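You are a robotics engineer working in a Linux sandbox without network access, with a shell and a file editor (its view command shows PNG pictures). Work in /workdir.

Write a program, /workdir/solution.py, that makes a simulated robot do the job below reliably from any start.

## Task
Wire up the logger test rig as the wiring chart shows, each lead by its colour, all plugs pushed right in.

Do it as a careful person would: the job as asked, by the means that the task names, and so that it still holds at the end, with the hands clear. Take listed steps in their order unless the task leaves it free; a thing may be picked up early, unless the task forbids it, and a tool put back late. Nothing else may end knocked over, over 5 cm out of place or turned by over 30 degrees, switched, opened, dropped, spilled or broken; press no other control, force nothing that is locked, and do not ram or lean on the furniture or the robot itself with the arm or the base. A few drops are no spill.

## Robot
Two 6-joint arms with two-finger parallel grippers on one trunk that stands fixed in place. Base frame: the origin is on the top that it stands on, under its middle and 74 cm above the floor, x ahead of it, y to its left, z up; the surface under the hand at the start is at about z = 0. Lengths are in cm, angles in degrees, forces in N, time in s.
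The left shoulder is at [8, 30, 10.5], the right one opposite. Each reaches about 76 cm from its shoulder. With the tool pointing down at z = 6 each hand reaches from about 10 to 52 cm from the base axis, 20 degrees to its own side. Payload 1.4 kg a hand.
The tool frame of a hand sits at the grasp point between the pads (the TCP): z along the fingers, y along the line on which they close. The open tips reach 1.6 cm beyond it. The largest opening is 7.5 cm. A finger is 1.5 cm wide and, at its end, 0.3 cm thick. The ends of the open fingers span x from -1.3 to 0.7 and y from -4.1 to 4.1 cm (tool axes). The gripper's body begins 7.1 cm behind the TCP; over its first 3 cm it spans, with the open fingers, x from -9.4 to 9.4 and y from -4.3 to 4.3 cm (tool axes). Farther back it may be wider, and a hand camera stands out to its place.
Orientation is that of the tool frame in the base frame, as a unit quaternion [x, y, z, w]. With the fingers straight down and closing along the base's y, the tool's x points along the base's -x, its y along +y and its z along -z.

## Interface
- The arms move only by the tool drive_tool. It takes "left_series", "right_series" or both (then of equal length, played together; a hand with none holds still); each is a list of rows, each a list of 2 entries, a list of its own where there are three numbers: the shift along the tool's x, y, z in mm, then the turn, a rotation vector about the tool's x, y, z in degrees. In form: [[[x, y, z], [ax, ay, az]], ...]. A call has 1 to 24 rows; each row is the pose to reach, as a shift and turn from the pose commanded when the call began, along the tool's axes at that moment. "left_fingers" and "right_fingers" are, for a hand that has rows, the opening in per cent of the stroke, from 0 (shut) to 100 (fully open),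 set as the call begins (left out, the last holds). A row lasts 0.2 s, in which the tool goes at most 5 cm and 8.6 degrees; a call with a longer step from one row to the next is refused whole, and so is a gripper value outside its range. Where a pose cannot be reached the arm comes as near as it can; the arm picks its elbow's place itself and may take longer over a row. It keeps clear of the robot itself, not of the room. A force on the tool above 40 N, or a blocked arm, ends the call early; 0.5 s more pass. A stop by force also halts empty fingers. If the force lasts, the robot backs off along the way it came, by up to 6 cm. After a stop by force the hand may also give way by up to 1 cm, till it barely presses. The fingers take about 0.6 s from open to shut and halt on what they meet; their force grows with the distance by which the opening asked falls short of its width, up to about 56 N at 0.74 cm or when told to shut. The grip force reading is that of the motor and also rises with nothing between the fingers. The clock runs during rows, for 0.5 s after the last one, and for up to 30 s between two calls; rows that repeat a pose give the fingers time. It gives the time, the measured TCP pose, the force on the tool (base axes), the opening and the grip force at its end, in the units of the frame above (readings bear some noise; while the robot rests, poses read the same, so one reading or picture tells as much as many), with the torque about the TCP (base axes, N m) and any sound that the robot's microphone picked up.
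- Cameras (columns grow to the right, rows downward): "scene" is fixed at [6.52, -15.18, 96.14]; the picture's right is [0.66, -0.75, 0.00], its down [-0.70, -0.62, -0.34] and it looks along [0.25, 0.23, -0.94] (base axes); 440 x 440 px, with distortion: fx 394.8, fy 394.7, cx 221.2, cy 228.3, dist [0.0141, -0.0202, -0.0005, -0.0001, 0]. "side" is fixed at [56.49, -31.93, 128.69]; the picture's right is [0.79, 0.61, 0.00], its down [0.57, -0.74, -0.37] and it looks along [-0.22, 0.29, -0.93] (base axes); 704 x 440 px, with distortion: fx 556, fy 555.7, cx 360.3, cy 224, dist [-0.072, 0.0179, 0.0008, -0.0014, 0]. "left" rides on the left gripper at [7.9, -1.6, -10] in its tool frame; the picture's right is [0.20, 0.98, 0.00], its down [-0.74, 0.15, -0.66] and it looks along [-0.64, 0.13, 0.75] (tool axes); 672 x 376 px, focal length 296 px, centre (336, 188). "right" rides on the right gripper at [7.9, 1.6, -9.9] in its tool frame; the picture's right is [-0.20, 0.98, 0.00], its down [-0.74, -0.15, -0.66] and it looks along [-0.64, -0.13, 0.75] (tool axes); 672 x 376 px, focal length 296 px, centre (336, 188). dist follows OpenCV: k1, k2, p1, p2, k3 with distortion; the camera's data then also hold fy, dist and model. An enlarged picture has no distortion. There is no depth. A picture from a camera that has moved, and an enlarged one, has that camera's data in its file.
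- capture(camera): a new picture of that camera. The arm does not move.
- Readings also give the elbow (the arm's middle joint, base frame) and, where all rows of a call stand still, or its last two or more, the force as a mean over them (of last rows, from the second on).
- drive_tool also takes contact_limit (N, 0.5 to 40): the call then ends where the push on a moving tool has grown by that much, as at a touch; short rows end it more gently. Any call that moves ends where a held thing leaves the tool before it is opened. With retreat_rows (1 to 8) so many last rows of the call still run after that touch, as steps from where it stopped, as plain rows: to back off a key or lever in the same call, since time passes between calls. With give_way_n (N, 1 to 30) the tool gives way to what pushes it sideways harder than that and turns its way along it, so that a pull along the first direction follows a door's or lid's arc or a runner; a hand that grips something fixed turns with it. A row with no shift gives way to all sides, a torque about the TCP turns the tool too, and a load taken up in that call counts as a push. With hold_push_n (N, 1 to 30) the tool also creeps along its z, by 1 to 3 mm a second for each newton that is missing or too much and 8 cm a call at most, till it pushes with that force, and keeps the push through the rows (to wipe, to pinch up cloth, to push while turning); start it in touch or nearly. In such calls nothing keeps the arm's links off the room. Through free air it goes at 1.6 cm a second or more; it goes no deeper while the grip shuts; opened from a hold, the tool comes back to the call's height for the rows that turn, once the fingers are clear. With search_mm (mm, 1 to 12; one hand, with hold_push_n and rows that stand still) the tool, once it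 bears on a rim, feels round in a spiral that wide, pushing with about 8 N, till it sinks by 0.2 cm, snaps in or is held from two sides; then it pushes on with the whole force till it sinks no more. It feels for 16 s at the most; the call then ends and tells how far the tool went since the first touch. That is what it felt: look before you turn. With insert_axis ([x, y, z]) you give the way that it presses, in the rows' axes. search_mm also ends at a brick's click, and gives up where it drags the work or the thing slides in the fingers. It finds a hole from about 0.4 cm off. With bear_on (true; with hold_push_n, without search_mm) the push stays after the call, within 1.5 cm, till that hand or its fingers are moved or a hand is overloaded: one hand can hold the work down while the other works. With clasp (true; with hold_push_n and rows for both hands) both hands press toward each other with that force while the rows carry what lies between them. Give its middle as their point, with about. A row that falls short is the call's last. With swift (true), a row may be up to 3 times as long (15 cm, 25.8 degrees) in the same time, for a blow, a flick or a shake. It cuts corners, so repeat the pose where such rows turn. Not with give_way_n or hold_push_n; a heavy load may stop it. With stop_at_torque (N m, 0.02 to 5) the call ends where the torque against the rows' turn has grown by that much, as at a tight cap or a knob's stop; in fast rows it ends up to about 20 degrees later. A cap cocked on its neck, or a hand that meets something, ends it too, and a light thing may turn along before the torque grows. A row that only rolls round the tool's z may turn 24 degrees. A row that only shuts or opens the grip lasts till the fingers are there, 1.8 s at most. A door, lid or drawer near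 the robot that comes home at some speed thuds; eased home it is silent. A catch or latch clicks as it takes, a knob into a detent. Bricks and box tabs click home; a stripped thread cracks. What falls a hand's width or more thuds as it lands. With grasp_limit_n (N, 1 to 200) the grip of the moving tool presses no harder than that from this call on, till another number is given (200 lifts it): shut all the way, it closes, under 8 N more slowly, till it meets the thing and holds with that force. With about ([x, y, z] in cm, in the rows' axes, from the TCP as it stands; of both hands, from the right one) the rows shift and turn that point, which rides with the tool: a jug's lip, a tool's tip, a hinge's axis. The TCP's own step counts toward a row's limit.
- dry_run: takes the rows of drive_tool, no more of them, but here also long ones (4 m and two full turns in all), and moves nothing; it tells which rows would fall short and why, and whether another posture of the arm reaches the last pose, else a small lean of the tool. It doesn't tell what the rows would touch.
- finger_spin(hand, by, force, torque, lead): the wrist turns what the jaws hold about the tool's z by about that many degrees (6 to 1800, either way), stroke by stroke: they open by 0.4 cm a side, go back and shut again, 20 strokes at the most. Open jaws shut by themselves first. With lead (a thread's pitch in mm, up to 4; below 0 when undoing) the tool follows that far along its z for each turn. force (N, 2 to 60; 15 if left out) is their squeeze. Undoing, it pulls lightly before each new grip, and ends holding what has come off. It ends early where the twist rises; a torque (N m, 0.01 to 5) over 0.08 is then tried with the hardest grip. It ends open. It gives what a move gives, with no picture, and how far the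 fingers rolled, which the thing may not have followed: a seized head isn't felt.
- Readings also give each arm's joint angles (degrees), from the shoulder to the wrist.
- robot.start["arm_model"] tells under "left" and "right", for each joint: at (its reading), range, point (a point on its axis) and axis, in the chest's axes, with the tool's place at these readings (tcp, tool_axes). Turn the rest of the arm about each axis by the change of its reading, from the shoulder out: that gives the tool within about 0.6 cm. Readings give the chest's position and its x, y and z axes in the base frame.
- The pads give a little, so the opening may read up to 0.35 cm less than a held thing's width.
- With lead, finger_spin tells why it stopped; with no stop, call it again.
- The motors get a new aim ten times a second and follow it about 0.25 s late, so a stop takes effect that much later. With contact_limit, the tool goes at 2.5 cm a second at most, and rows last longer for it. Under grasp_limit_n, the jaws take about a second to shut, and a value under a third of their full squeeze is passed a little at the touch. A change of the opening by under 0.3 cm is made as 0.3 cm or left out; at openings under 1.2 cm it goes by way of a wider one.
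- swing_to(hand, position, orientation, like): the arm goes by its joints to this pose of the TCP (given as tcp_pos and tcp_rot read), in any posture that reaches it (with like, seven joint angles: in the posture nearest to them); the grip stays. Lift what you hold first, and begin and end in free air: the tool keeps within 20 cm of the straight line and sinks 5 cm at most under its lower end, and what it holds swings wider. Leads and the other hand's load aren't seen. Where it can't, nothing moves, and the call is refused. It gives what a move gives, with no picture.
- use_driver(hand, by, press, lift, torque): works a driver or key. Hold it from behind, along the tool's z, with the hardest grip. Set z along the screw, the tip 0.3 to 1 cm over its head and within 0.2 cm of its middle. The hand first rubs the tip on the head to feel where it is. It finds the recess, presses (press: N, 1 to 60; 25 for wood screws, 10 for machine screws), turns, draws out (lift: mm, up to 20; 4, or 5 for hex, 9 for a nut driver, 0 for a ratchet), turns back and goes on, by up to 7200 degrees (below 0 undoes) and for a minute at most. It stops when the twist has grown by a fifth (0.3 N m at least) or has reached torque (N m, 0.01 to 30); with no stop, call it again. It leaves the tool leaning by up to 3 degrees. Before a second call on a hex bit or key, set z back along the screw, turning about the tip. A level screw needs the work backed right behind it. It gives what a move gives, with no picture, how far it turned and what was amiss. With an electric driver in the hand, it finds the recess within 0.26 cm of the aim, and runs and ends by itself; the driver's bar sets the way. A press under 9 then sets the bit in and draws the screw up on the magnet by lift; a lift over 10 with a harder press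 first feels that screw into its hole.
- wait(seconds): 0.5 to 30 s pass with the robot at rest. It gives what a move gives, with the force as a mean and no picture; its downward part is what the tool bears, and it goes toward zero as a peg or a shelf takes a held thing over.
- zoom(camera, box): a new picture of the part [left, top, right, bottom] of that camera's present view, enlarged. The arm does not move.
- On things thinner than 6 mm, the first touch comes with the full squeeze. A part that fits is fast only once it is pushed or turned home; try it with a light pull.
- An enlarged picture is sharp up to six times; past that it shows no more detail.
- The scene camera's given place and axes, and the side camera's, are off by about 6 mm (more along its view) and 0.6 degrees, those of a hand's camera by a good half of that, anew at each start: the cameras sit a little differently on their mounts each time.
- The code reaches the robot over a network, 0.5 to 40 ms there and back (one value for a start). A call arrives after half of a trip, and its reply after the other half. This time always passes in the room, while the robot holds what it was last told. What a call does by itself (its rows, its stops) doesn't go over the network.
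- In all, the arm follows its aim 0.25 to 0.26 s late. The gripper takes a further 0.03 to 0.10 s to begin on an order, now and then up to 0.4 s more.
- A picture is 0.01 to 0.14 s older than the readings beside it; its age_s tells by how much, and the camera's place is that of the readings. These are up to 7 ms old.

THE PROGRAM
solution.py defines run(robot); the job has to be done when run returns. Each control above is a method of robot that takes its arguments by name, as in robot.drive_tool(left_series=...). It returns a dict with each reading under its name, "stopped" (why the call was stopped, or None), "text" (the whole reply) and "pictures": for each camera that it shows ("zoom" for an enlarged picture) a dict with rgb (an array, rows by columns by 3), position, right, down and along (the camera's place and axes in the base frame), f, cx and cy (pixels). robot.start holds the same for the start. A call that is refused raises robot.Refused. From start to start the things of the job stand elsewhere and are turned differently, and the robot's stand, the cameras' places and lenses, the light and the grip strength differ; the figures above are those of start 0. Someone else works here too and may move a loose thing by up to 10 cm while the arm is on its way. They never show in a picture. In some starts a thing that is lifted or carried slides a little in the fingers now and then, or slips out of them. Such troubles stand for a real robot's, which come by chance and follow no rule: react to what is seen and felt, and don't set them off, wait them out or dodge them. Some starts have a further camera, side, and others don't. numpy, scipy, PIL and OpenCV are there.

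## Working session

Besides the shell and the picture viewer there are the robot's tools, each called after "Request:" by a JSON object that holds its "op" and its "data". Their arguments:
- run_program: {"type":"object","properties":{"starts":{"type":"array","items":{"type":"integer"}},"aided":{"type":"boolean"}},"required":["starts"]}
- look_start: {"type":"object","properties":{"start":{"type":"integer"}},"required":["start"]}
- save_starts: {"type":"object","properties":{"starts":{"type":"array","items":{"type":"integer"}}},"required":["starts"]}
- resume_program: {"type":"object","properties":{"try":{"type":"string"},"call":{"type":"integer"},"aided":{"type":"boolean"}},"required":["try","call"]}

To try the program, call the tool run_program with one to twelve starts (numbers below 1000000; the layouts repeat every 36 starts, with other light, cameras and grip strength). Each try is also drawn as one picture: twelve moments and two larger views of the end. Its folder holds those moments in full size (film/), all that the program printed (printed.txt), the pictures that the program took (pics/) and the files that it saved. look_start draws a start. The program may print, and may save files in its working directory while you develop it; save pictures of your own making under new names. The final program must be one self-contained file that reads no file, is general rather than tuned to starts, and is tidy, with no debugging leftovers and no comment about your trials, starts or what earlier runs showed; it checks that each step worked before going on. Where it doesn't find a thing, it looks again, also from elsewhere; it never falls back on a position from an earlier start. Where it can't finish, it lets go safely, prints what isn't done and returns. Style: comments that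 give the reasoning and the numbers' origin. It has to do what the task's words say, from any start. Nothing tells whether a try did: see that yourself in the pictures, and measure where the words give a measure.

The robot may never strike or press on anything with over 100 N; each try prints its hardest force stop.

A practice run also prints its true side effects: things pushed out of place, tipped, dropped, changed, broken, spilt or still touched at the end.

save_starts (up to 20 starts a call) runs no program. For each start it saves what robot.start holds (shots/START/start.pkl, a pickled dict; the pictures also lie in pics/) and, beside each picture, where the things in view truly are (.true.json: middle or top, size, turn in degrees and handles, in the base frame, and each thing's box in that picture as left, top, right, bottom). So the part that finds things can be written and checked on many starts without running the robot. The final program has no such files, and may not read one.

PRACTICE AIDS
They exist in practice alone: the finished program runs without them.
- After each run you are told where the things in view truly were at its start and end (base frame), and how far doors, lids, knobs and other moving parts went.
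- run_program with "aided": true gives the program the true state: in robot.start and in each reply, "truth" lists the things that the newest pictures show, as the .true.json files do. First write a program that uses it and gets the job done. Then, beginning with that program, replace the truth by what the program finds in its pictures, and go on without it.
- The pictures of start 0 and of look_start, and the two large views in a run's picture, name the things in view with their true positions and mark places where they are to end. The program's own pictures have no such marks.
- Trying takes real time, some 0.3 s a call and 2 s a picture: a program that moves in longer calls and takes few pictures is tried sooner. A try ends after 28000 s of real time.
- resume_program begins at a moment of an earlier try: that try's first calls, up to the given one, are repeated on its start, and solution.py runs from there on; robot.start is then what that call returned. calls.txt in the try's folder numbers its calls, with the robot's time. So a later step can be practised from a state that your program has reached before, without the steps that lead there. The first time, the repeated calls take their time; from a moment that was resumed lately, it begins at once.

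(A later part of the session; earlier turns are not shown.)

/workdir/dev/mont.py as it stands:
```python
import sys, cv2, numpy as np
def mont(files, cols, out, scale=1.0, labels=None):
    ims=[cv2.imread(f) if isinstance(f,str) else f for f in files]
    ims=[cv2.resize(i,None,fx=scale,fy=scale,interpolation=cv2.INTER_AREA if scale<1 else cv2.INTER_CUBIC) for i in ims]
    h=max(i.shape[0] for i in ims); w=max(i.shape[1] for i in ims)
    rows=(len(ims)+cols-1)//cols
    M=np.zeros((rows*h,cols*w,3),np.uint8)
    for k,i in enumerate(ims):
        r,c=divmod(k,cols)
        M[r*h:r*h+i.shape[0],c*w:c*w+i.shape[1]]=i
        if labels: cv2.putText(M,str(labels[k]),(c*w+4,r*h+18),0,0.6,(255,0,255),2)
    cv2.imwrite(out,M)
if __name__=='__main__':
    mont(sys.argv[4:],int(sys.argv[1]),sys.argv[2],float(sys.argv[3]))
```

View /workdir/dev/v/a.png

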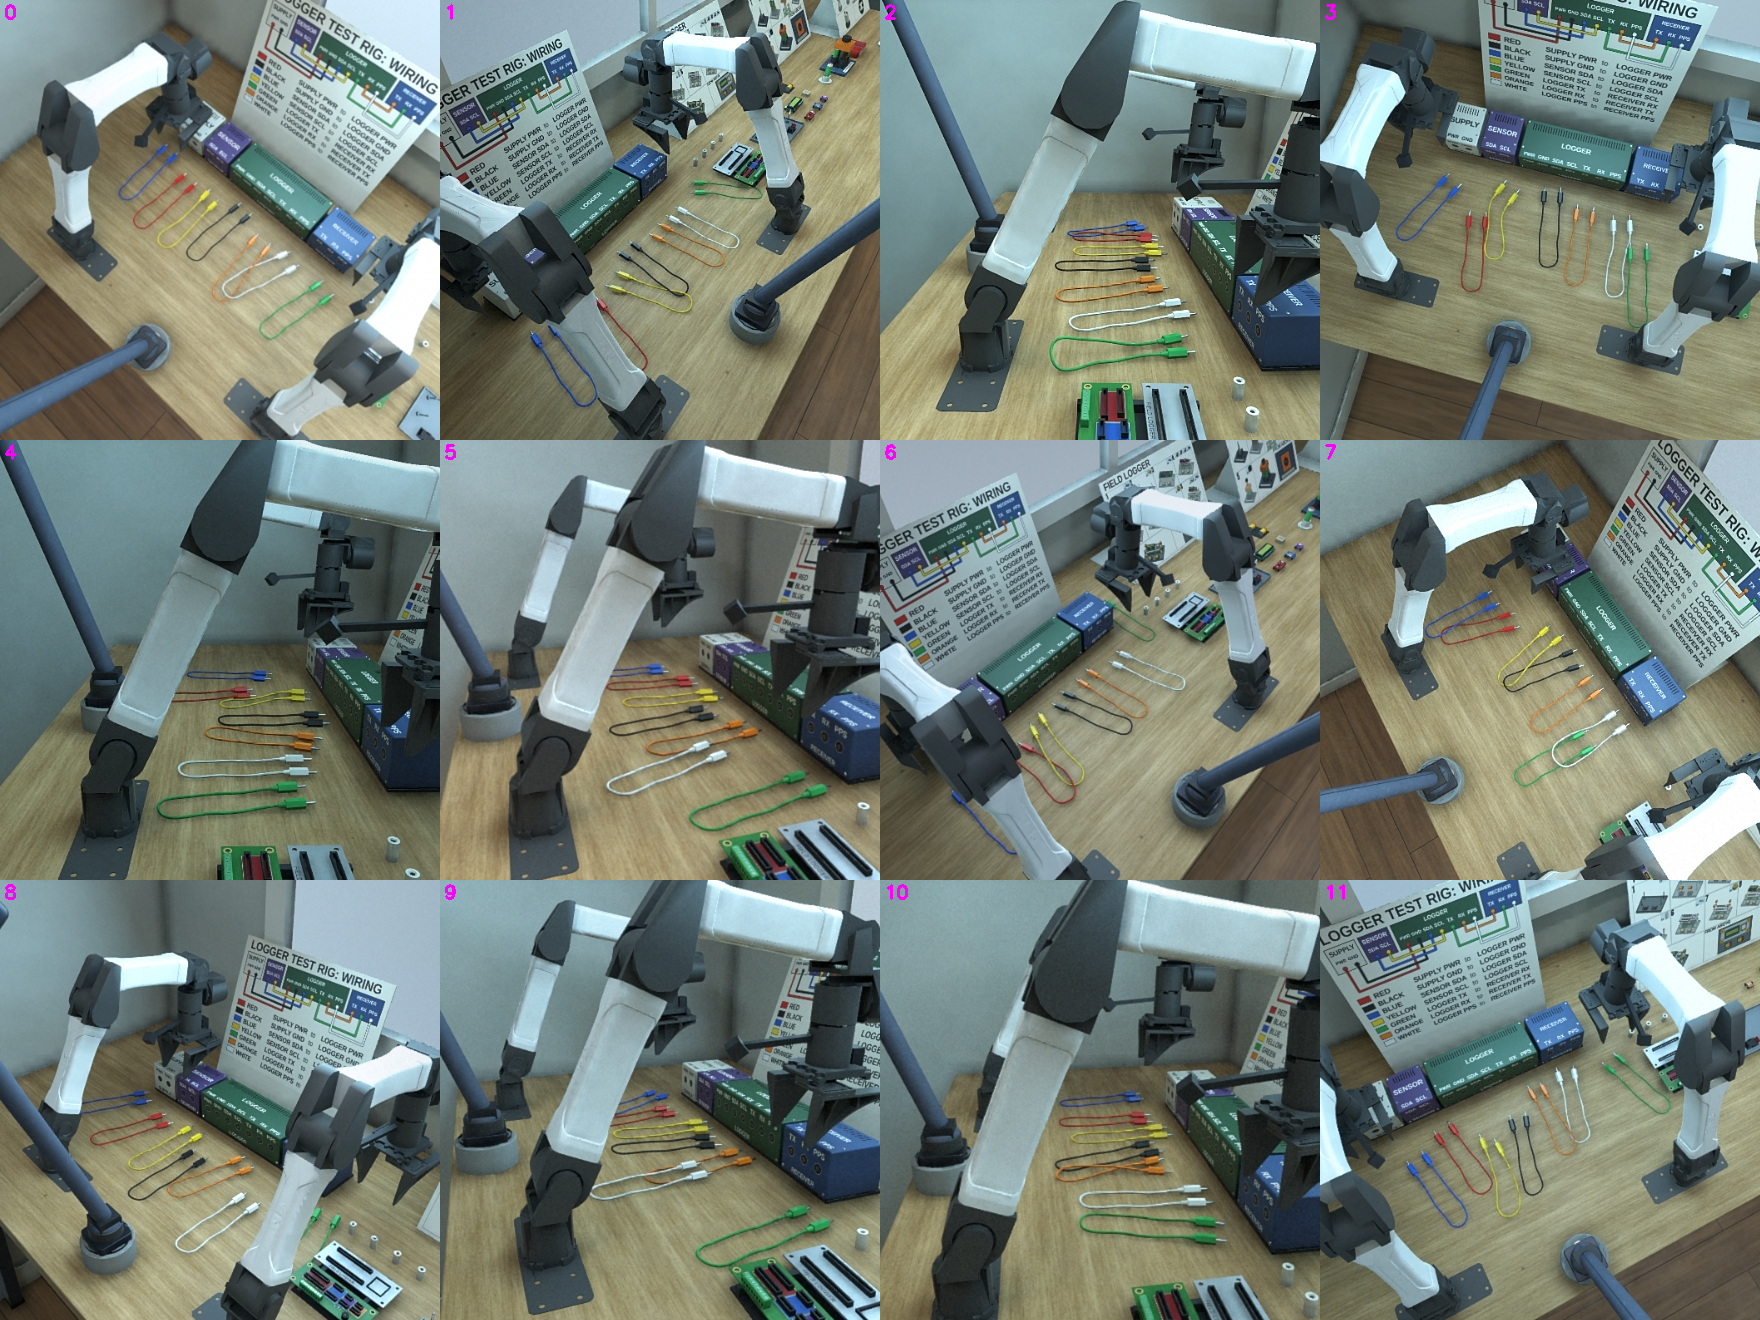

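View /workdir/dev/v/b.png

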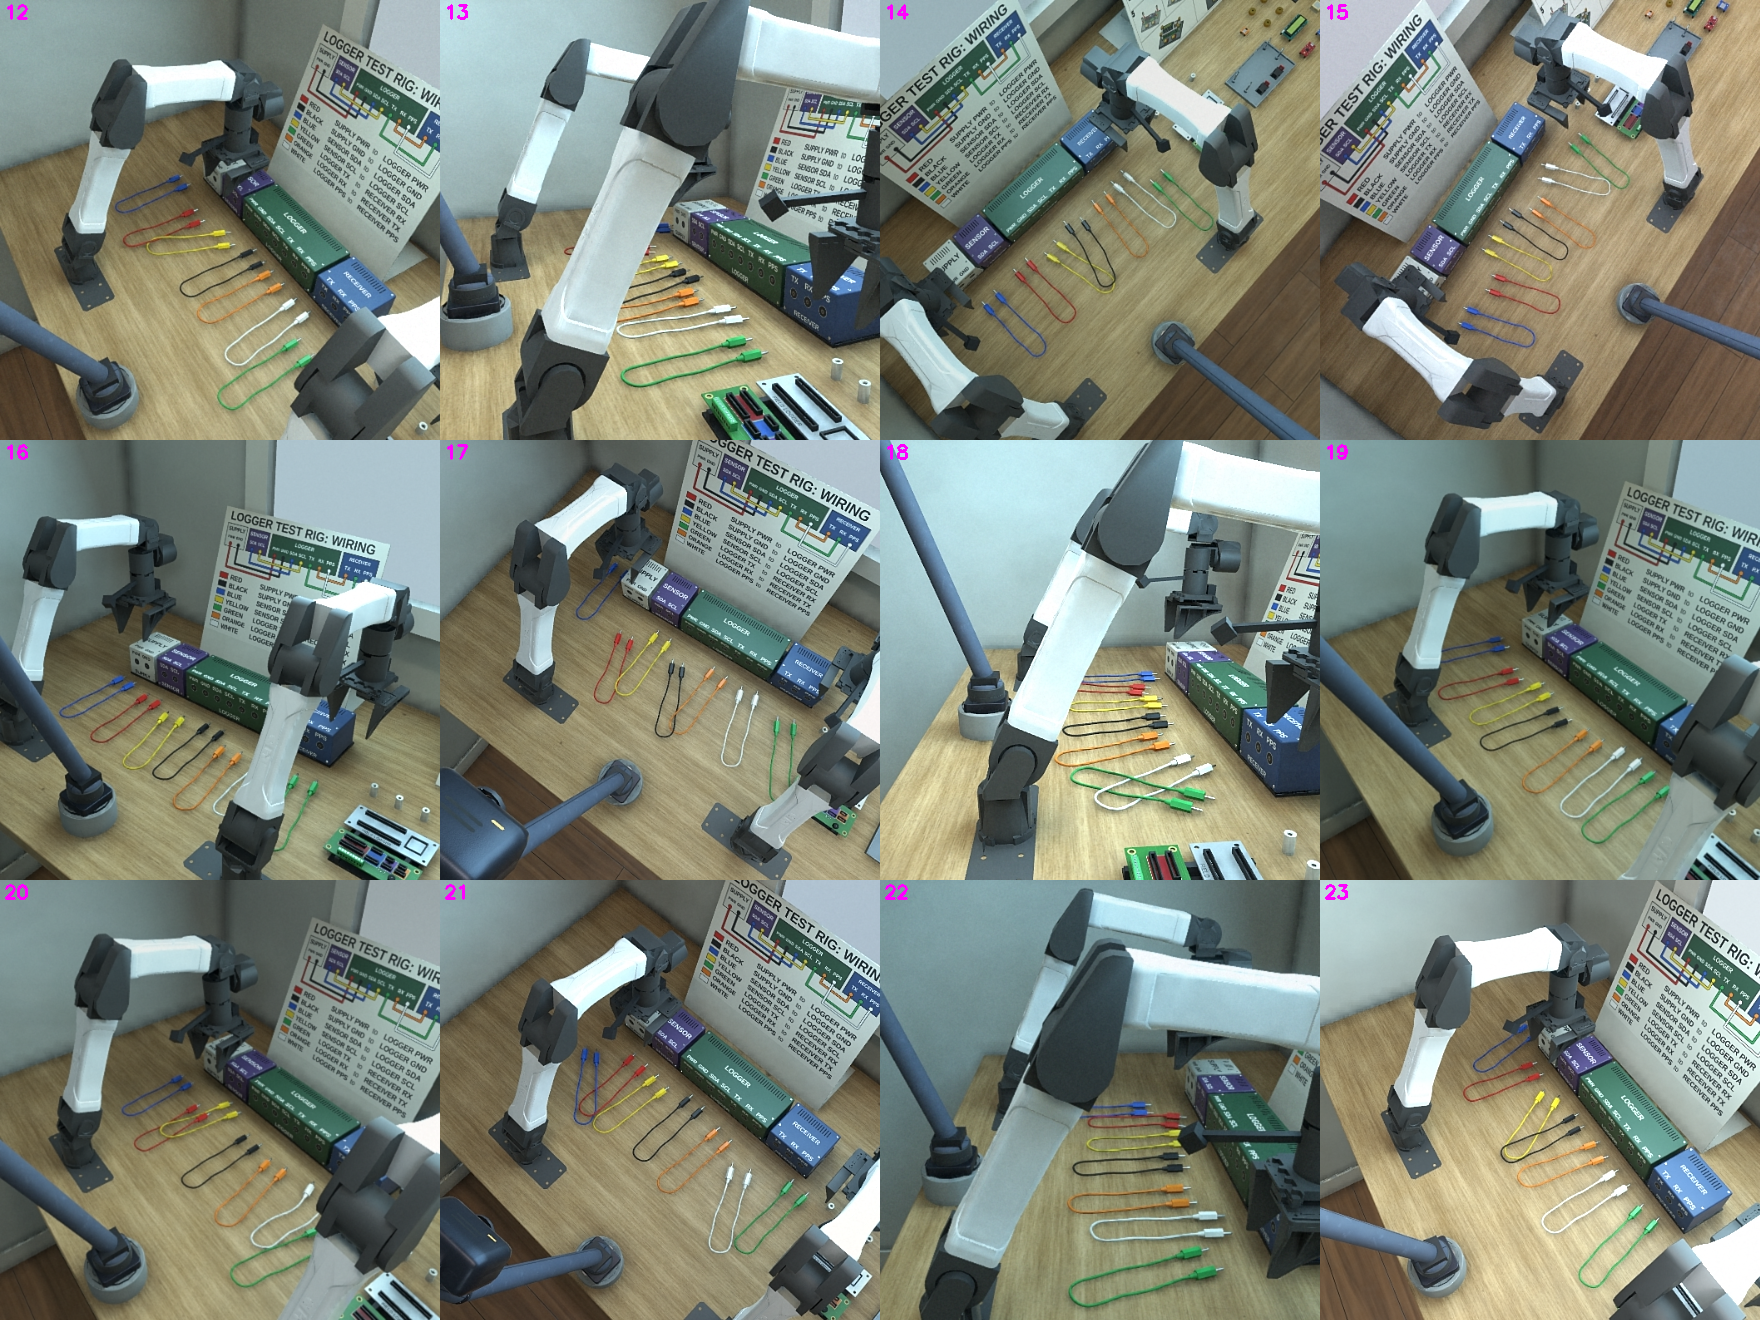

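View /workdir/dev/v/c.png

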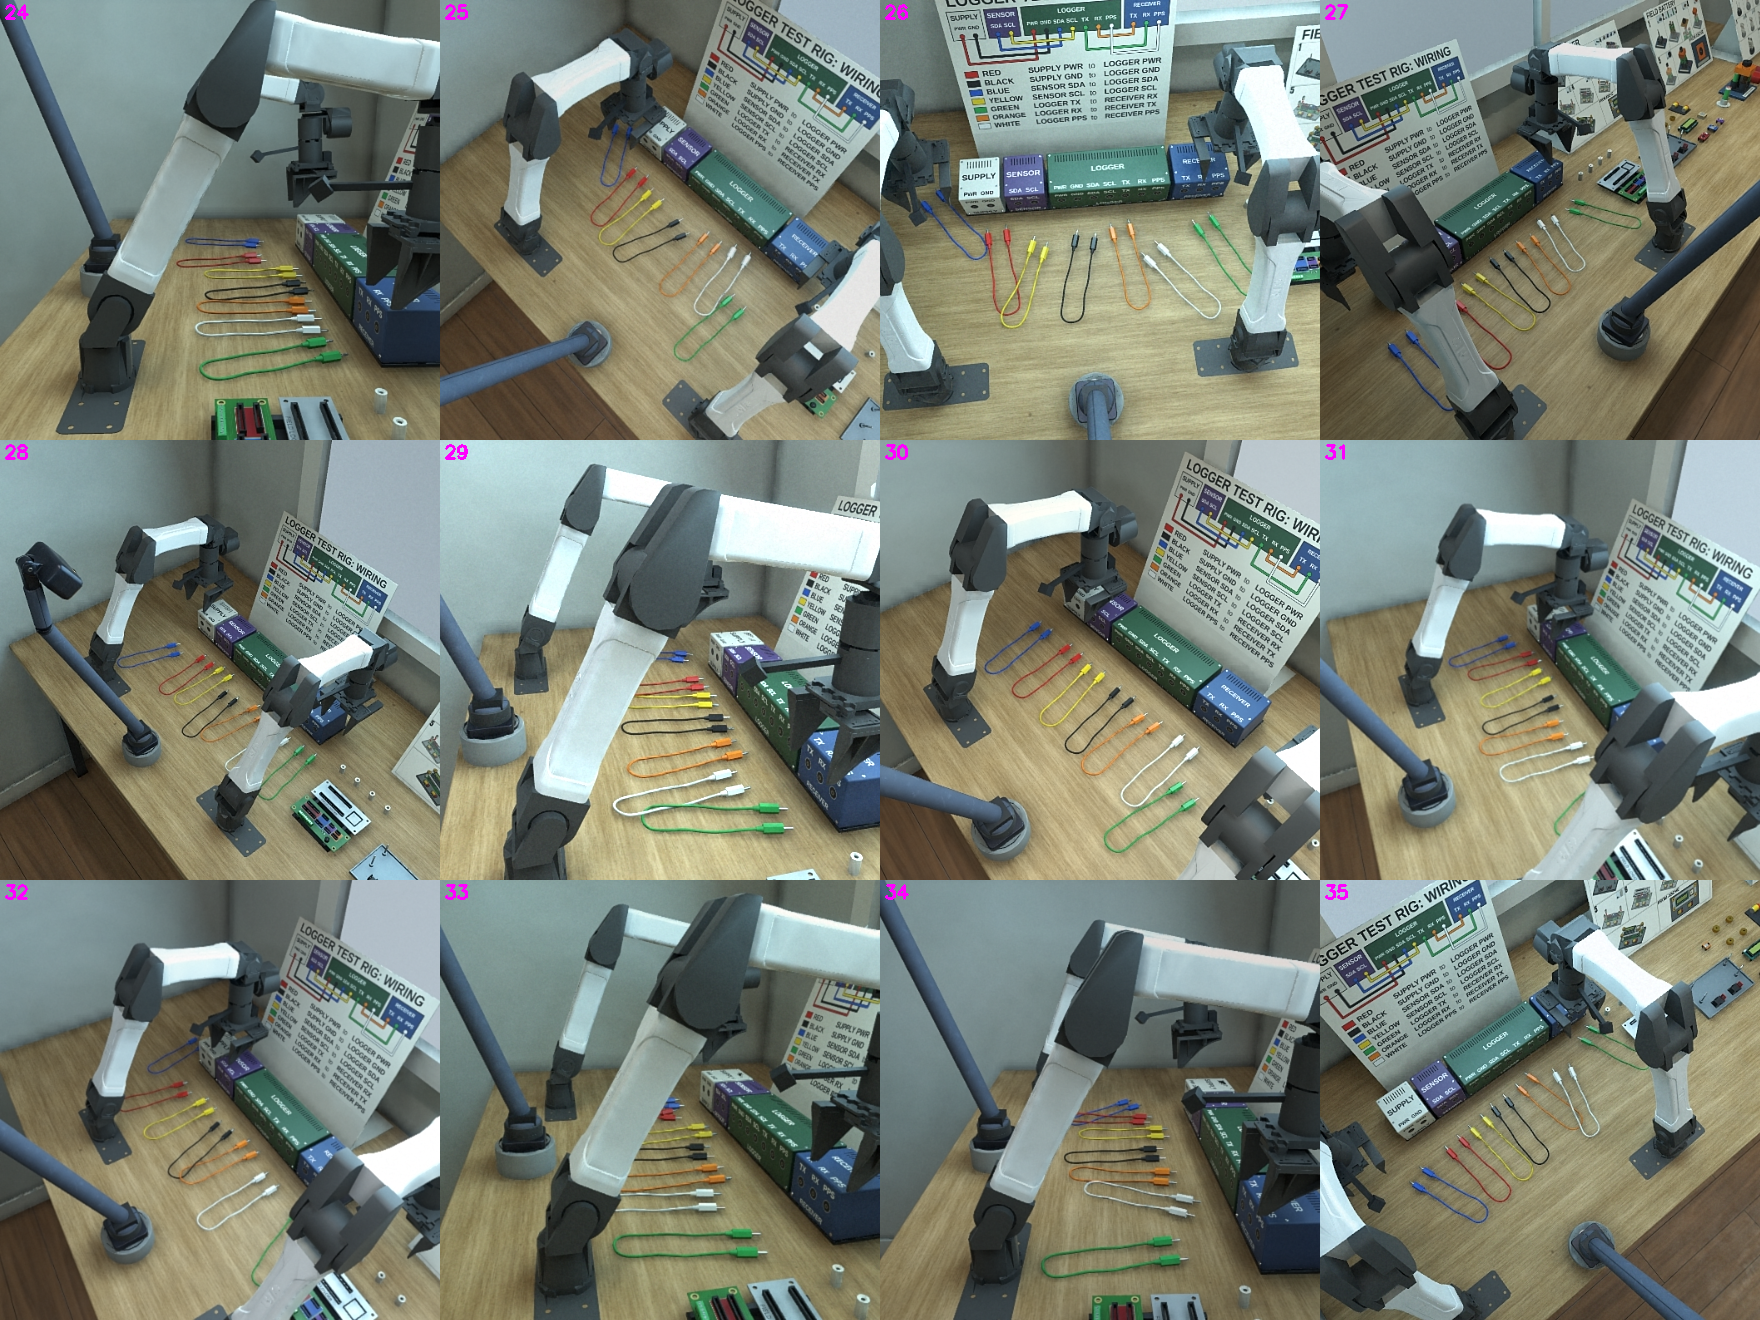

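```bash
cd /workdir/dev; cat > tab.py <<'E'
import json,glob,pickle,numpy as np
names=set()
for i in range(36):
    T={}
    for c in ['scene','side','left','right']:
        try: t=json.load(open(f'../shots/{i}/pics/000_{c}.true.json'))
        except: continue
        for th in t['things']:
            names.add(th['name'])
            T[(th['name'],tuple(th['centre']))]=th
    s=pickle.load(open(f'../shots/{i}/start.pkl','rb'))
    print(i,list(s['pictures'].keys()),s['left_tcp_pos'],s['right_tcp_pos'],s['chest position'], 'scene',s['pictures']['scene']['position'],'side',s['pictures'].get('side',{}).get('position'))
    print('   ',' '.join(f"{k[0].split()[0][:3]}({k[1][0]:.0f},{k[1][1]:.0f},{k[1][2]},{v.get('yaw',0)+90:.0f})" for k,v in T.items() if 'plug' in k[0]))
print(names)
E
python3 tab.py
```

```text
0 ['scene', 'right', 'left', 'side'] [39.34, 29.58, 11.62] [39.78, -29.62, 12.06] [-0.01, 0.0, 10.51] scene [  6.52 -15.18  96.14] side [ 56.49 -31.93 128.69]
    red(36,25,0.6,-5) red(36,21,0.6,-5) bla(40,8,0.6,-8) bla(39,4,0.6,-9) blu(40,34,0.6,0) blu(40,30,0.6,0) yel(37,16,0.6,3) yel(36,13,0.6,-2) gre(37,-20,0.6,-15) gre(36,-24,0.6,-15)
1 ['scene', 'right', 'left', 'side'] [39.71, 29.57, 11.5] [39.71, -29.56, 12.07] [-0.01, 0.02, 10.51] scene [-8.4  45.78 77.6 ] side [ 30.18   4.26 101.68]
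    red(30,19,0.6,-16) red(29,15,0.6,-16) bla(33,2,0.6,-2) bla(33,-2,0.6,-8) blu(34,29,0.6,-16) blu(33,26,0.6,-16) yel(29,10,0.6,16) yel(30,7,0.6,11) gre(30,-27,0.6,36) gre(32,-30,0.6,36)
2 ['scene', 'right', 'left', 'side'] [39.77, 29.59, 11.13] [39.79, -29.6, 12.07] [0.0, -0.01, 10.49] scene [ 21.1  -80.58  35.64] side [ 12.32  -2.77 100.49]
    red(32,17,0.6,-7) red(31,15,0.6,-4) bla(30,3,0.6,0) bla(30,-1,0.6,0) blu(29,26,0.6,23) blu(30,23,0.6,22) yel(32,10,0.6,-1) yel(33,6,0.6,-3) gre(32,-26,0.6,20) gre(32,-29,0.6,8)
3 ['scene', 'right', 'left', 'side'] [39.6, 29.58, 11.55] [39.76, -29.59, 12.08] [-0.0, -0.0, 10.52] scene [ 13.27  -4.71 100.53] side [ 11.25 -76.4   45.47]
    red(25,17,0.6,11) red(26,13,0.6,11) bla(36,1,0.6,10) bla(37,-3,0.6,10) blu(33,26,0.6,-28) blu(31,23,0.6,-28) yel(35,12,0.6,-22) yel(34,8,0.6,-22) gre(28,-22,0.6,12) gre(28,-26,0.6,12)
4 ['scene', 'right', 'left', 'side'] [39.77, 29.58, 11.54] [39.71, -29.62, 12.08] [0.02, -0.01, 10.49] scene [ 17.93 -80.32  33.89] side [-0.16  0.52 97.39]
    red(25,16,0.6,5) red(25,12,0.6,5) bla(37,2,0.6,-3) bla(37,-2,0.6,-3) blu(30,28,0.6,-10) blu(29,24,0.6,-10) yel(37,15,0.6,-9) yel(36,11,0.6,-9) gre(28,-23,0.6,7) gre(29,-27,0.6,7)
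5 ['scene', 'right', 'left', 'side'] [39.32, 29.59, 11.56] [39.78, -29.59, 12.03] [0.01, 0.01, 10.5] scene [  5.95 -82.41  34.44] side [ 13.58   8.87 101.23]
    red(40,14,0.6,-11) red(40,10,0.6,-11) bla(36,-4,0.6,5) bla(37,-8,0.6,5) blu(37,25,0.6,-9) blu(36,21,0.6,-9) yel(42,4,0.6,-9) yel(41,0,0.6,-9) gre(40,-31,0.6,9) gre(41,-35,0.6,9)
6 ['scene', 'right', 'left', 'side'] [39.79, 29.62, 11.52] [39.68, -29.59, 12.08] [0.01, -0.0, 10.49] scene [-10.62  40.4   87.01] side [ 13.64 -86.    40.22]
    red(38,18,0.6,7) red(35,14,0.6,13) bla(37,2,0.6,15) bla(38,-2,0.6,15) blu(37,31,0.6,0) blu(37,27,0.6,0) yel(37,10,0.6,-21) yel(38,7,0.6,-15) gre(52,-29,0.6,-2) gre(52,-33,0.6,-2)
7 ['scene', 'right', 'left', 'side'] [39.61, 29.61, 11.49] [39.85, -29.57, 12.06] [0.0, -0.01, 10.49] scene [ 15.9  -16.38  98.35] side [-24.21 -51.74  46.16]
    red(33,28,0.6,-14) red(32,24,0.6,-17) bla(41,11,0.6,-9) bla(40,7,0.6,-14) blu(30,36,0.6,1) blu(31,32,0.6,-4) yel(39,20,0.6,13) yel(40,16,0.6,9) gre(32,-7,0.6,-3) gre(32,-11,0.6,-3)
8 ['scene', 'right', 'left', 'side'] [39.82, 29.6, 11.48] [39.87, -29.59, 12.0] [0.03, 0.01, 10.51] scene [-37.03 -71.54  86.37] side [  9.08 -11.67 101.5 ]
    red(33,29,0.6,-17) red(32,25,0.6,-17) bla(29,12,0.6,1) bla(29,8,0.6,1) blu(36,40,0.6,-28) blu(34,36,0.6,-28) yel(35,20,0.6,0) yel(35,16,0.6,0) gre(36,-20,0.6,18) gre(37,-23,0.6,18)
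9 ['scene', 'right', 'left', 'side'] [39.82, 29.57, 11.97] [39.68, -29.61, 12.05] [0.0, -0.01, 10.49] scene [  1.89 -81.95  35.85] side [12.36 23.29 97.57]
    red(37,15,0.6,4) red(37,11,0.6,4) bla(39,-4,0.6,-12) bla(38,-8,0.6,-12) blu(38,27,0.6,26) blu(40,23,0.6,26) yel(41,4,0.6,-7) yel(40,0,0.6,-7) gre(40,-33,0.6,9) gre(40,-37,0.6,9)
10 ['scene', 'right', 'left', 'side'] [39.76, 29.57, 12.26] [39.73, -29.64, 12.62] [-0.0, 0.01, 10.51] scene [ 14.77 -75.18  39.24] side [ 6.3  -6.02 98.71]
    red(37,23,0.6,-5) red(37,19,0.6,-5) bla(35,8,0.6,12) bla(36,4,0.6,12) blu(39,37,0.6,2) blu(39,33,0.6,2) yel(39,15,0.6,0) yel(39,11,0.6,0) gre(38,-19,0.6,-19) gre(36,-23,0.6,-19)
11 ['scene', 'right', 'left', 'side'] [39.87, 29.59, 11.53] [39.68, -29.66, 12.14] [-0.01, 0.01, 10.5] scene [ 4.    7.57 96.36] side [ -3.62 -73.23  38.12]
    red(39,18,0.6,11) red(40,14,0.6,11) bla(34,1,0.6,-10) bla(34,-3,0.6,-19) blu(35,26,0.6,12) blu(36,22,0.6,12) yel(33,9,0.6,-3) yel(31,6,0.6,3) gre(37,-27,0.6,17) gre(38,-31,0.6,17)
12 ['scene', 'right', 'left', 'side'] [39.69, 29.57, 11.49] [39.73, -29.55, 12.06] [0.02, -0.01, 10.51] scene [ -3.16 -41.33  82.45] side [ -7.83  22.08 135.09]
    red(34,34,0.6,-2) red(34,30,0.6,-5) bla(39,16,0.6,-2) bla(39,12,0.6,-2) blu(38,47,0.6,1) blu(38,43,0.6,1) yel(37,24,0.6,-22) yel(36,20,0.6,-23) gre(34,-8,0.6,2) gre(34,-12,0.6,2)
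13 ['scene', 'right', 'left', 'side'] [39.62, 29.62, 11.51] [39.71, -29.57, 12.06] [0.0, 0.01, 10.5] scene [  3.5  -73.52  36.59] side [ 12.71  -8.96 103.26]
    red(35,29,0.6,-20) red(33,25,0.6,-20) bla(36,12,0.6,16) bla(38,8,0.6,16) blu(44,43,0.6,-13) blu(43,39,0.6,-13) yel(36,20,0.6,9) yel(36,16,0.6,9) gre(34,-16,0.6,3) gre(35,-20,0.6,3)
14 ['scene', 'right', 'left', 'side'] [39.85, 29.61, 11.41] [39.74, -29.62, 12.06] [0.0, -0.01, 10.49] scene [ 18.56   4.49 103.14] side [ -9.23 -70.37  47.33]
    red(39,14,0.6,-3) red(39,10,0.6,-3) bla(38,-3,0.6,-9) bla(36,-7,0.6,-11) blu(39,25,0.6,-2) blu(39,21,0.6,-2) yel(36,5,0.6,10) yel(37,1,0.6,9) gre(29,-27,0.6,-3) gre(29,-31,0.6,-3)
15 ['scene', 'right', 'left', 'side'] [39.65, 29.62, 11.4] [39.8, -29.57, 12.01] [-0.01, 0.0, 10.5] scene [20.8  11.52 99.81] side [ -2.57 -73.79  32.56]
    red(32,18,0.6,15) red(33,14,0.6,15) bla(39,2,0.6,0) bla(39,-2,0.6,0) blu(33,29,0.6,15) blu(34,25,0.6,15) yel(39,11,0.6,8) yel(40,7,0.6,8) gre(36,-26,0.6,-11) gre(36,-30,0.6,-11)
16 ['scene', 'right', 'left', 'side'] [39.77, 29.54, 11.56] [39.76, -29.55, 12.07] [-0.0, -0.01, 10.51] scene [-46.66 -69.15  80.02] side [ 15.91   1.98 101.33]
    red(32,19,0.6,3) red(32,15,0.6,3) bla(32,1,0.6,3) bla(33,-3,0.6,3) blu(34,30,0.6,-4) blu(34,26,0.6,-4) yel(30,10,0.6,14) yel(31,6,0.6,14) gre(31,-24,0.6,12) gre(32,-28,0.6,12)
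17 ['scene', 'right', 'left', 'side'] [39.77, 29.59, 11.55] [39.73, -29.62, 12.07] [-0.0, 0.0, 10.51] scene [ -1.28 -12.86 101.04] side [ 3.000e-02 -7.800e+01  3.539e+01]
    red(29,23,0.6,19) red(29,19,0.6,17) bla(30,7,0.6,25) bla(31,4,0.6,27) blu(45,37,0.6,0) blu(45,33,0.6,0) yel(34,15,0.6,0) yel(34,11,0.6,0) gre(32,-22,0.6,25) gre(34,-26,0.6,25)
18 ['scene', 'right', 'left', 'side'] [39.78, 29.57, 11.55] [39.72, -29.57, 12.09] [-0.01, -0.02, 10.51] scene [ 12.88 -79.7   33.83] side [-5.78  7.25 94.85]
    red(31,19,0.6,-19) red(29,15,0.6,-19) bla(30,2,0.6,8) bla(31,-2,0.6,8) blu(34,29,0.6,-2) blu(34,25,0.6,-2) yel(32,11,0.6,1) yel(32,7,0.6,1) gre(30,-26,0.6,-30) gre(28,-28,0.6,-28)
19 ['scene', 'right', 'left', 'side'] [39.69, 29.6, 12.92] [39.83, -29.62, 12.8] [0.0, -0.01, 10.5] scene [-17.86 -43.63  73.43] side [-20.77  -5.09 130.42]
    red(30,29,0.6,-18) red(29,26,0.6,-18) bla(30,12,0.6,-13) bla(29,8,0.6,-13) blu(35,42,0.6,-20) blu(34,38,0.6,-20) yel(32,21,0.6,-7) yel(32,17,0.6,-7) gre(33,-12,0.6,-1) gre(33,-16,0.6,-1)
20 ['scene', 'right', 'left', 'side'] [39.73, 29.54, 11.97] [39.65, -29.61, 12.18] [0.01, 0.02, 10.5] scene [-10.43 -43.78  74.39] side [  4.8  -14.76 134.63]
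    red(34,28,0.6,4) red(34,24,0.6,3) bla(37,13,0.6,3) bla(38,9,0.6,3) blu(38,40,0.6,4) blu(38,36,0.6,4) yel(41,25,0.6,-9) yel(41,21,0.6,-10) gre(33,-14,0.6,-12) gre(32,-18,0.6,-12)
21 ['scene', 'right', 'left', 'side'] [39.74, 29.55, 11.63] [39.63, -29.59, 12.17] [-0.01, -0.01, 10.49] scene [ -5.35 -23.62 129.28] side [ 51.44 -20.12  97.06]
    red(38,30,0.6,3) red(38,26,0.6,0) bla(39,12,0.6,-2) bla(39,8,0.6,-2) blu(32,38,0.6,37) blu(33,36,0.6,45) yel(38,22,0.6,-8) yel(37,18,0.6,-8) gre(40,-18,0.6,3) gre(40,-22,0.6,-4)
22 ['scene', 'right', 'left', 'side'] [39.56, 29.58, 11.56] [39.77, -29.64, 12.06] [-0.01, 0.02, 10.51] scene [ 21.03 -74.29  48.89] side [-0.98 -4.03 93.7 ]
    red(39,24,0.6,-13) red(38,20,0.6,-13) bla(36,8,0.6,2) bla(36,4,0.6,2) blu(33,29,0.6,-1) blu(33,25,0.6,-1) yel(39,16,0.6,3) yel(39,12,0.6,3) gre(35,-18,0.6,16) gre(36,-22,0.6,16)
23 ['scene', 'right', 'left', 'side'] [39.74, 29.58, 11.58] [39.69, -29.71, 12.1] [-0.0, 0.01, 10.5] scene [  2.46 -33.65  91.89] side [ 18.46  31.45 140.48]
    red(39,34,0.6,-6) red(38,30,0.6,-6) bla(39,16,0.6,2) bla(38,13,0.6,0) blu(44,46,0.6,13) blu(45,42,0.6,13) yel(36,25,0.6,30) yel(38,22,0.6,34) gre(38,-10,0.6,13) gre(39,-13,0.6,13)
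24 ['scene', 'right', 'left', 'side'] [39.88, 29.63, 12.1] [39.75, -29.6, 12.05] [-0.01, 0.01, 10.5] scene [ 17.51 -80.32  31.33] side [ 14.54   2.18 101.67]
    red(29,19,0.6,8) red(29,15,0.6,8) bla(35,1,0.6,9) bla(36,-3,0.6,9) blu(31,31,0.6,-15) blu(30,27,0.6,-15) yel(35,9,0.6,-1) yel(35,5,0.6,-1) gre(34,-22,0.6,14) gre(35,-26,0.6,14)
25 ['scene', 'right', 'left', 'side'] [39.8, 29.59, 11.52] [39.78, -29.59, 12.04] [-0.01, -0.01, 10.5] scene [  5.34 -18.03  97.74] side [  5.03  33.59 133.81]
    red(38,25,0.6,5) red(38,21,0.6,5) bla(36,7,0.6,-18) bla(34,3,0.6,-23) blu(45,38,0.6,32) blu(47,35,0.6,32) yel(36,18,0.6,1) yel(36,14,0.6,-5) gre(30,-16,0.6,-6) gre(29,-20,0.6,-6)
26 ['scene', 'right', 'left', 'side'] [39.66, 29.56, 10.93] [39.78, -29.54, 12.17] [0.0, 0.0, 10.51] scene [-6.36  0.49 99.18] side [ 49.67 -19.95  99.17]
    red(35,20,0.6,5) red(36,16,0.6,5) bla(33,1,0.6,-15) bla(32,-3,0.6,-15) blu(44,33,0.6,37) blu(47,30,0.6,37) yel(33,11,0.6,-19) yel(31,8,0.6,-21) gre(33,-25,0.6,24) gre(35,-29,0.6,24)
27 ['scene', 'right', 'left', 'side'] [39.66, 29.59, 11.79] [39.74, -29.61, 12.04] [-0.0, -0.01, 10.51] scene [-17.01  45.15  75.31] side [  8.8  -11.25  99.76]
    red(31,20,0.6,-5) red(31,16,0.6,-5) bla(34,2,0.6,-14) bla(33,-1,0.6,-14) blu(33,31,0.6,-5) blu(32,27,0.6,-5) yel(33,12,0.6,1) yel(33,8,0.6,1) gre(30,-24,0.6,18) gre(31,-28,0.6,18)
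28 ['scene', 'right', 'left', 'side'] [39.77, 29.54, 11.41] [39.88, -29.61, 12.06] [-0.0, -0.01, 10.49] scene [-40.95 -86.07 132.55] side [ 9.07 14.86 98.02]
    red(33,18,0.6,5) red(33,14,0.6,5) bla(29,2,0.6,9) bla(30,-2,0.6,9) blu(29,28,0.6,-20) blu(28,24,0.6,-20) yel(34,10,0.6,0) yel(34,6,0.6,0) gre(33,-26,0.6,8) gre(34,-30,0.6,8)
29 ['scene', 'right', 'left', 'side'] [39.6, 29.61, 11.52] [39.74, -29.66, 12.04] [0.01, -0.01, 10.49] scene [  9.54 -74.18  45.07] side [ 15.24 -14.91 100.36]
    red(40,18,0.6,-3) red(40,14,0.6,-3) bla(39,1,0.6,-11) bla(38,-3,0.6,-11) blu(42,33,0.6,-28) blu(40,29,0.6,-28) yel(40,10,0.6,-14) yel(39,6,0.6,-14) gre(38,-25,0.6,-15) gre(36,-29,0.6,-12)
30 ['scene', 'right', 'left', 'side'] [39.64, 29.65, 11.54] [39.78, -29.67, 12.07] [-0.0, 0.01, 10.49] scene [ -4.37 -33.24  85.57] side [-10.57   7.88 131.51]
    red(35,29,0.6,6) red(36,25,0.6,6) bla(36,11,0.6,12) bla(37,7,0.6,6) blu(34,40,0.6,10) blu(34,36,0.6,10) yel(35,21,0.6,14) yel(36,17,0.6,14) gre(31,-14,0.6,-7) gre(31,-18,0.6,-7)
31 ['scene', 'right', 'left', 'side'] [39.65, 29.6, 11.45] [39.82, -29.65, 12.02] [-0.0, 0.01, 10.51] scene [ -3.32 -52.65  74.04] side [ 34.94  -0.36 104.98]
    red(36,34,0.6,-1) red(36,30,0.6,-1) bla(34,16,0.6,7) bla(33,12,0.6,0) blu(33,44,0.6,7) blu(34,40,0.6,7) yel(35,26,0.6,10) yel(36,22,0.6,10) gre(35,-8,0.6,21) gre(37,-12,0.6,21)
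32 ['scene', 'right', 'left', 'side'] [39.75, 29.59, 11.59] [39.72, -29.57, 12.06] [-0.01, 0.01, 10.5] scene [ -5.85 -45.2   83.65] side [  3.53  21.29 106.79]
    red(29,35,0.6,-11) red(29,31,0.6,-11) bla(30,17,0.6,18) bla(32,13,0.6,16) blu(42,50,0.6,11) blu(42,46,0.6,11) yel(31,26,0.6,2) yel(32,22,0.6,2) gre(33,-12,0.6,22) gre(34,-16,0.6,22)
33 ['scene', 'right', 'left', 'side'] [39.9, 29.64, 11.99] [39.79, -29.6, 12.02] [0.0, 0.01, 10.49] scene [  7.37 -77.63  39.35] side [ 14.03  -5.22 100.07]
    red(30,20,0.6,195) red(30,17,0.6,167) bla(31,1,0.6,-8) bla(31,-3,0.6,-8) blu(32,28,0.6,1) blu(32,24,0.6,1) yel(34,10,0.6,0) yel(35,6,0.6,2) gre(30,-26,0.6,-11) gre(29,-30,0.6,-11)
34 ['scene', 'right', 'left', 'side'] [39.85, 29.57, 12.02] [39.81, -29.6, 12.08] [0.01, 0.01, 10.52] scene [ 20.16 -78.26  43.38] side [10.39 -6.77 99.85]
    red(30,19,0.6,-6) red(29,16,0.6,-4) bla(31,3,0.6,0) bla(31,-1,0.6,0) blu(26,29,0.6,32) blu(29,26,0.6,32) yel(33,13,0.6,-3) yel(33,9,0.6,-3) gre(29,-26,0.6,7) gre(30,-30,0.6,7)
35 ['scene', 'right', 'left', 'side'] [39.59, 29.6, 11.5] [39.76, -29.61, 12.04] [-0.0, 0.01, 10.47] scene [ 7.59  8.03 99.94] side [ -3.46 -80.34  32.23]
    red(37,13,0.6,7) red(37,9,0.6,7) bla(39,-2,0.6,-2) bla(39,-6,0.6,-2) blu(35,23,0.6,22) blu(36,20,0.6,22) yel(38,5,0.6,6) yel(38,1,0.6,6) gre(40,-32,0.6,23) gre(41,-36,0.6,23)
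{'blue patch lead', 'red patch lead', 'yellow patch plug', 'blue patch plug', 'green patch lead', 'green patch plug', 'yellow patch lead', 'orange patch lead', 'black patch plug', 'red patch plug', 'black patch lead'}
```

```bash
cd /workdir; cat > solution.py <<'E'
import numpy as np, pickle, time
from scipy.spatial.transform import Rotation as Rot

DOWN = np.diag([-1.0, 1.0, -1.0])
def ori(yaw=0, pitch=0):
    return Rot.from_euler('z', yaw, degrees=True).as_matrix() @ Rot.from_euler('y', -pitch, degrees=True).as_matrix() @ DOWN

class B:
    def __init__(s, robot):
        s.r = robot; s.last = robot.start
    def pose(s, h):
        return np.array(s.last[h+'_tcp_pos']), Rot.from_quat(s.last[h+'_tcp_rot']).as_matrix()
    def move(s, h, p, R, step=2.5, **kw):
        p0, R0 = s.pose(h)
        d = R0.T @ (np.array(p)-p0)*10
        rv = Rot.from_matrix(R0.T@R).as_rotvec(degrees=True)
        n = int(max(np.linalg.norm(d)/10/step, np.linalg.norm(rv)/6, 1))+1
        rows = [[list(map(float,d*k/n)), list(map(float,rv*k/n))] for k in range(1, n+1)]
        t=time.time()
        s.last = s.r.drive_tool(**{h+'_series': rows}, **kw)
        p1,R1=s.pose(h)
        print('move',h,p,'->',p1,np.round(Rot.from_matrix(R.T@R1).as_rotvec(degrees=True),2),list(s.last['pictures'].keys()),time.time()-t)
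        return s.last

def run(robot):
    b = B(robot)
    r=b.move('left', [34, 25, 20], ori(0,0)); print(r['text']); print(r.keys())
    r=b.move('right', [34, -20, 20], ori(0,0))
    t=time.time(); r=robot.capture(camera='left'); print(r['text'], r.keys(), time.time()-t)
    robot.capture(camera='right')
    b.move('left', [36, 8, 16], ori(0,0)); robot.capture(camera='left')
    b.move('left', [36, 8, 16], ori(0,30)); robot.capture(camera='left')
    b.move('left', [36, 8, 16], ori(0,55)); robot.capture(camera='left')
    b.move('left', [36, 8, 8], ori(0,0)); robot.capture(camera='left')
    t=time.time(); r=robot.zoom(camera='left', box=[224,60,448,186]); print(r['text'], {k:(v.shape if hasattr(v,'shape') else v) for k,v in r['pictures']['zoom'].items()}, time.time()-t)
    b.move('left', [36, 8, 8], ori(0,0), left_fingers=16); robot.capture(camera='left')
    b.move('left', [25, 35, 20], ori(0,0), left_fingers=100)
    r=robot.zoom(camera='scene', box=[230,0,440,210])
E
```

```text
(no output)
```

Request:
{"op": "run_program", "data": {"starts": [0], "aided": true}}

```text
start 0: the program ran to its end; ended at 14 s after 17 calls; force stops 0; side effects: none; picture: runs/003_start0/film.png
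truly, at the start (base frame, cm): red patch lead middle [26.1, 23.4, 0.3]; red patch plug middle [36.5, 24.6, 0.6], turned -95.0 degrees; red patch plug middle [36.2, 20.6, 0.6], turned -95.0 degrees; black patch lead middle [29.1, 7.3, 0.3]; black patch plug middle [39.5, 8.0, 0.6], turned -98.0 degrees; black patch plug middle [39.3, 4.0, 0.6], turned -99.0 degrees; blue patch lead middle [29.3, 32.4, 0.3]; blue patch plug middle [39.7, 34.4, 0.6], turned -90.0 degrees; blue patch plug middle [39.7, 30.4, 0.6], turned -90.0 degrees; yellow patch lead middle [26.5, 15.0, 0.3]; yellow patch plug middle [37.2, 16.4, 0.6], turned -87.0 degrees; yellow patch plug middle [36.3, 12.9, 0.6], turned -92.0 degrees; green patch lead middle [26.7, -19.4, 0.3]; green patch plug middle [37.2, -20.2, 0.6], turned -105.0 degrees; green patch plug middle [36.1, -24.1, 0.6], turned -105.0 degrees; orange patch lead middle [25.7, -3.8, 0.3]
truly, at the end (base frame, cm): red patch lead middle [26.1, 23.4, 0.3]; red patch plug middle [36.5, 24.6, 0.6], turned -95.0 degrees; red patch plug middle [36.2, 20.6, 0.6], turned -95.0 degrees; black patch lead middle [29.1, 7.3, 0.3]; black patch plug middle [39.5, 8.0, 0.6], turned -98.0 degrees; black patch plug middle [39.3, 4.0, 0.6], turned -99.0 degrees; blue patch lead middle [29.3, 32.4, 0.3]; blue patch plug middle [39.7, 34.4, 0.6], turned -90.0 degrees; blue patch plug middle [39.7, 30.4, 0.6], turned -90.0 degrees; yellow patch lead middle [26.5, 15.0, 0.3]; yellow patch plug middle [37.2, 16.4, 0.6], turned -87.0 degrees; yellow patch plug middle [36.3, 12.9, 0.6], turned -92.0 degrees; green patch lead middle [26.7, -19.4, 0.3]; green patch plug middle [37.2, -20.2, 0.6], turned -105.0 degrees; green patch plug middle [36.1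, -24.1, 0.6], turned -105.0 degrees; orange patch lead middle [25.7, -3.8, 0.3]
move left [34, 25, 20] -> [36.13 26.89 15.98] [0.23 1.49 0.11] [] 0.32227373123168945
time_s: 1.4
left_tcp_pos: [36.13, 26.89, 15.98]
left_tcp_rot: [0.001, 1.0, -0.002, -0.013]
left_force: [0.2, 0.4, -0.7]
left_ft_torque: [-0.03, -0.02, -0.05]
left_width: 7.51
left_gripper_force: 0.1
left_joint angles: [5.0, 18.7, 0.0, 75.1, 87.7, 89.7, 4.8]
left_elbow: [16.38, 29.1, 35.49]
left hand out of reach, approached as far as the arm can: row 4 (row 4: joint 4 at its end (1 is at the shoulder); short by 2.3 cm and 0.0 degrees)
right_tcp_pos: [39.79, -29.6, 12.05]
right_tcp_rot: [-0.002, 1.0, 0.004, -0.013]
right_force: [-0.3, -0.5, 0.8]
right_ft_torque: [-0.04, -0.01, 0.01]
right_width: 7.51
right_gripper_force: 0.1
right_joint angles: [0.4, 26.2, 0.0, 73.6, 81.7, 89.6, 0.2]
right_elbow: [19.6, -29.89, 34.2]
left joints allow a turn about the tool's z of: [130.0, -110.0]
chest position: [-0.01, 0.0, 10.51]
chest axes: [[1.0, 0.0, 0.0], [0.0, 1.0, 0.0], [0.0, 0.0, 1.0]]
dict_keys(['stopped', 'text', 'time_s', 'left_tcp_pos', 'left_tcp_rot', 'left_force', 'left_ft_torque', 'left_width', 'left_gripper_force', 'left_joint angles', 'left_elbow', 'left hand out of reach, approached as far as the arm can', 'right_tcp_pos', 'right_tcp_rot', 'right_force', 'right_ft_torque', 'right_width', 'right_gripper_force', 'right_joint angles', 'right_elbow', "left joints allow a turn about the tool's z of", 'chest position', 'chest axes', 'truth', 'pictures'])
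move right [34, -20, 20] -> [ 36.67 -24.46  15.68] [-0.34  1.6  -0.34] [] 0.3275737762451172
taken dict_keys(['stopped', 'text', 'taken', 'truth', 'pictures']) 0.3427731990814209
move left [36, 8, 16] -> [35.93 17.54 16.32] [ 0.34 -0.46 -0.11] [] 0.3904299736022949
move left [36, 8, 16] -> [36.    7.87 15.78] [-0.02  0.45  0.36] [] 0.4490060806274414
move left [36, 8, 16] -> [36.14  7.89 15.98] [-0.16 -0.03 -0.3 ] [] 0.3937232494354248
move left [36, 8, 8] -> [35.84  8.1   8.3 ] [ 0.   -1.15 -0.34] [] 0.6093618869781494
2.98 times; it has an f, cx and cy of its own {'position': (3,), 'right': (3,), 'down': (3,), 'along': (3,), 'f': 884.8, 'cx': 336.0, 'cy': 382.0, 'age_s': 0.045, 'rgb': (376, 672, 3)} 0.29982519149780273
move left [36, 8, 8] -> [36.07  8.06  7.99] [0.   0.11 0.11] [] 0.3420403003692627
move left [25, 35, 20] -> [27.21 30.3  17.5 ] [-0.46  0.69  0.  ] [] 0.6698911190032959
```

```bash
cd /workdir; ls -R runs/003_start0 | head -60; cat runs/003_start0/calls.txt | cut -c1-200; cd dev; python3 mont.py 2 v/a.png 1.0 $(ls ../runs/003_start0/pics/*.png | grep -v 000_)
```

```text
runs/003_start0:
calls.txt
film
film.png
pics
printed.txt
solution.py

runs/003_start0/film:
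00_0s.png
01_0s.png
02_6s.png
03_6s.png
04_6s.png
05_6s.png
06_11s.png
07_11s.png
08_11s.png
09_11s.png
10_14s.png
11_14s.png

runs/003_start0/pics:
000_left.json
000_left.png
000_right.json
000_right.png
000_scene.json
000_scene.png
000_side.json
000_side.png
003_left.json
003_left.png
004_right.json
004_right.png
006_left.json
006_left.png
009_left.json
009_left.png
011_left.json
011_left.png
013_left.json
013_left.png
014_zoom.json
014_zoom.png
017_left.json
017_left.png
019_zoom.json
019_zoom.png
1 1.4 s drive_tool
2 2.7 s drive_tool
3 2.7 s capture
4 2.7 s capture
5 4.2 s drive_tool
6 4.2 s capture
7 5.9 s drive_tool
8 5.9 s capture
9 7.4 s drive_tool
10 7.5 s capture
11 10.0 s drive_tool
12 10.0 s capture
13 10.0 s zoom
14 11.4 s drive_tool
15 11.4 s capture
16 14.2 s drive_tool
17 14.2 s zoom
```

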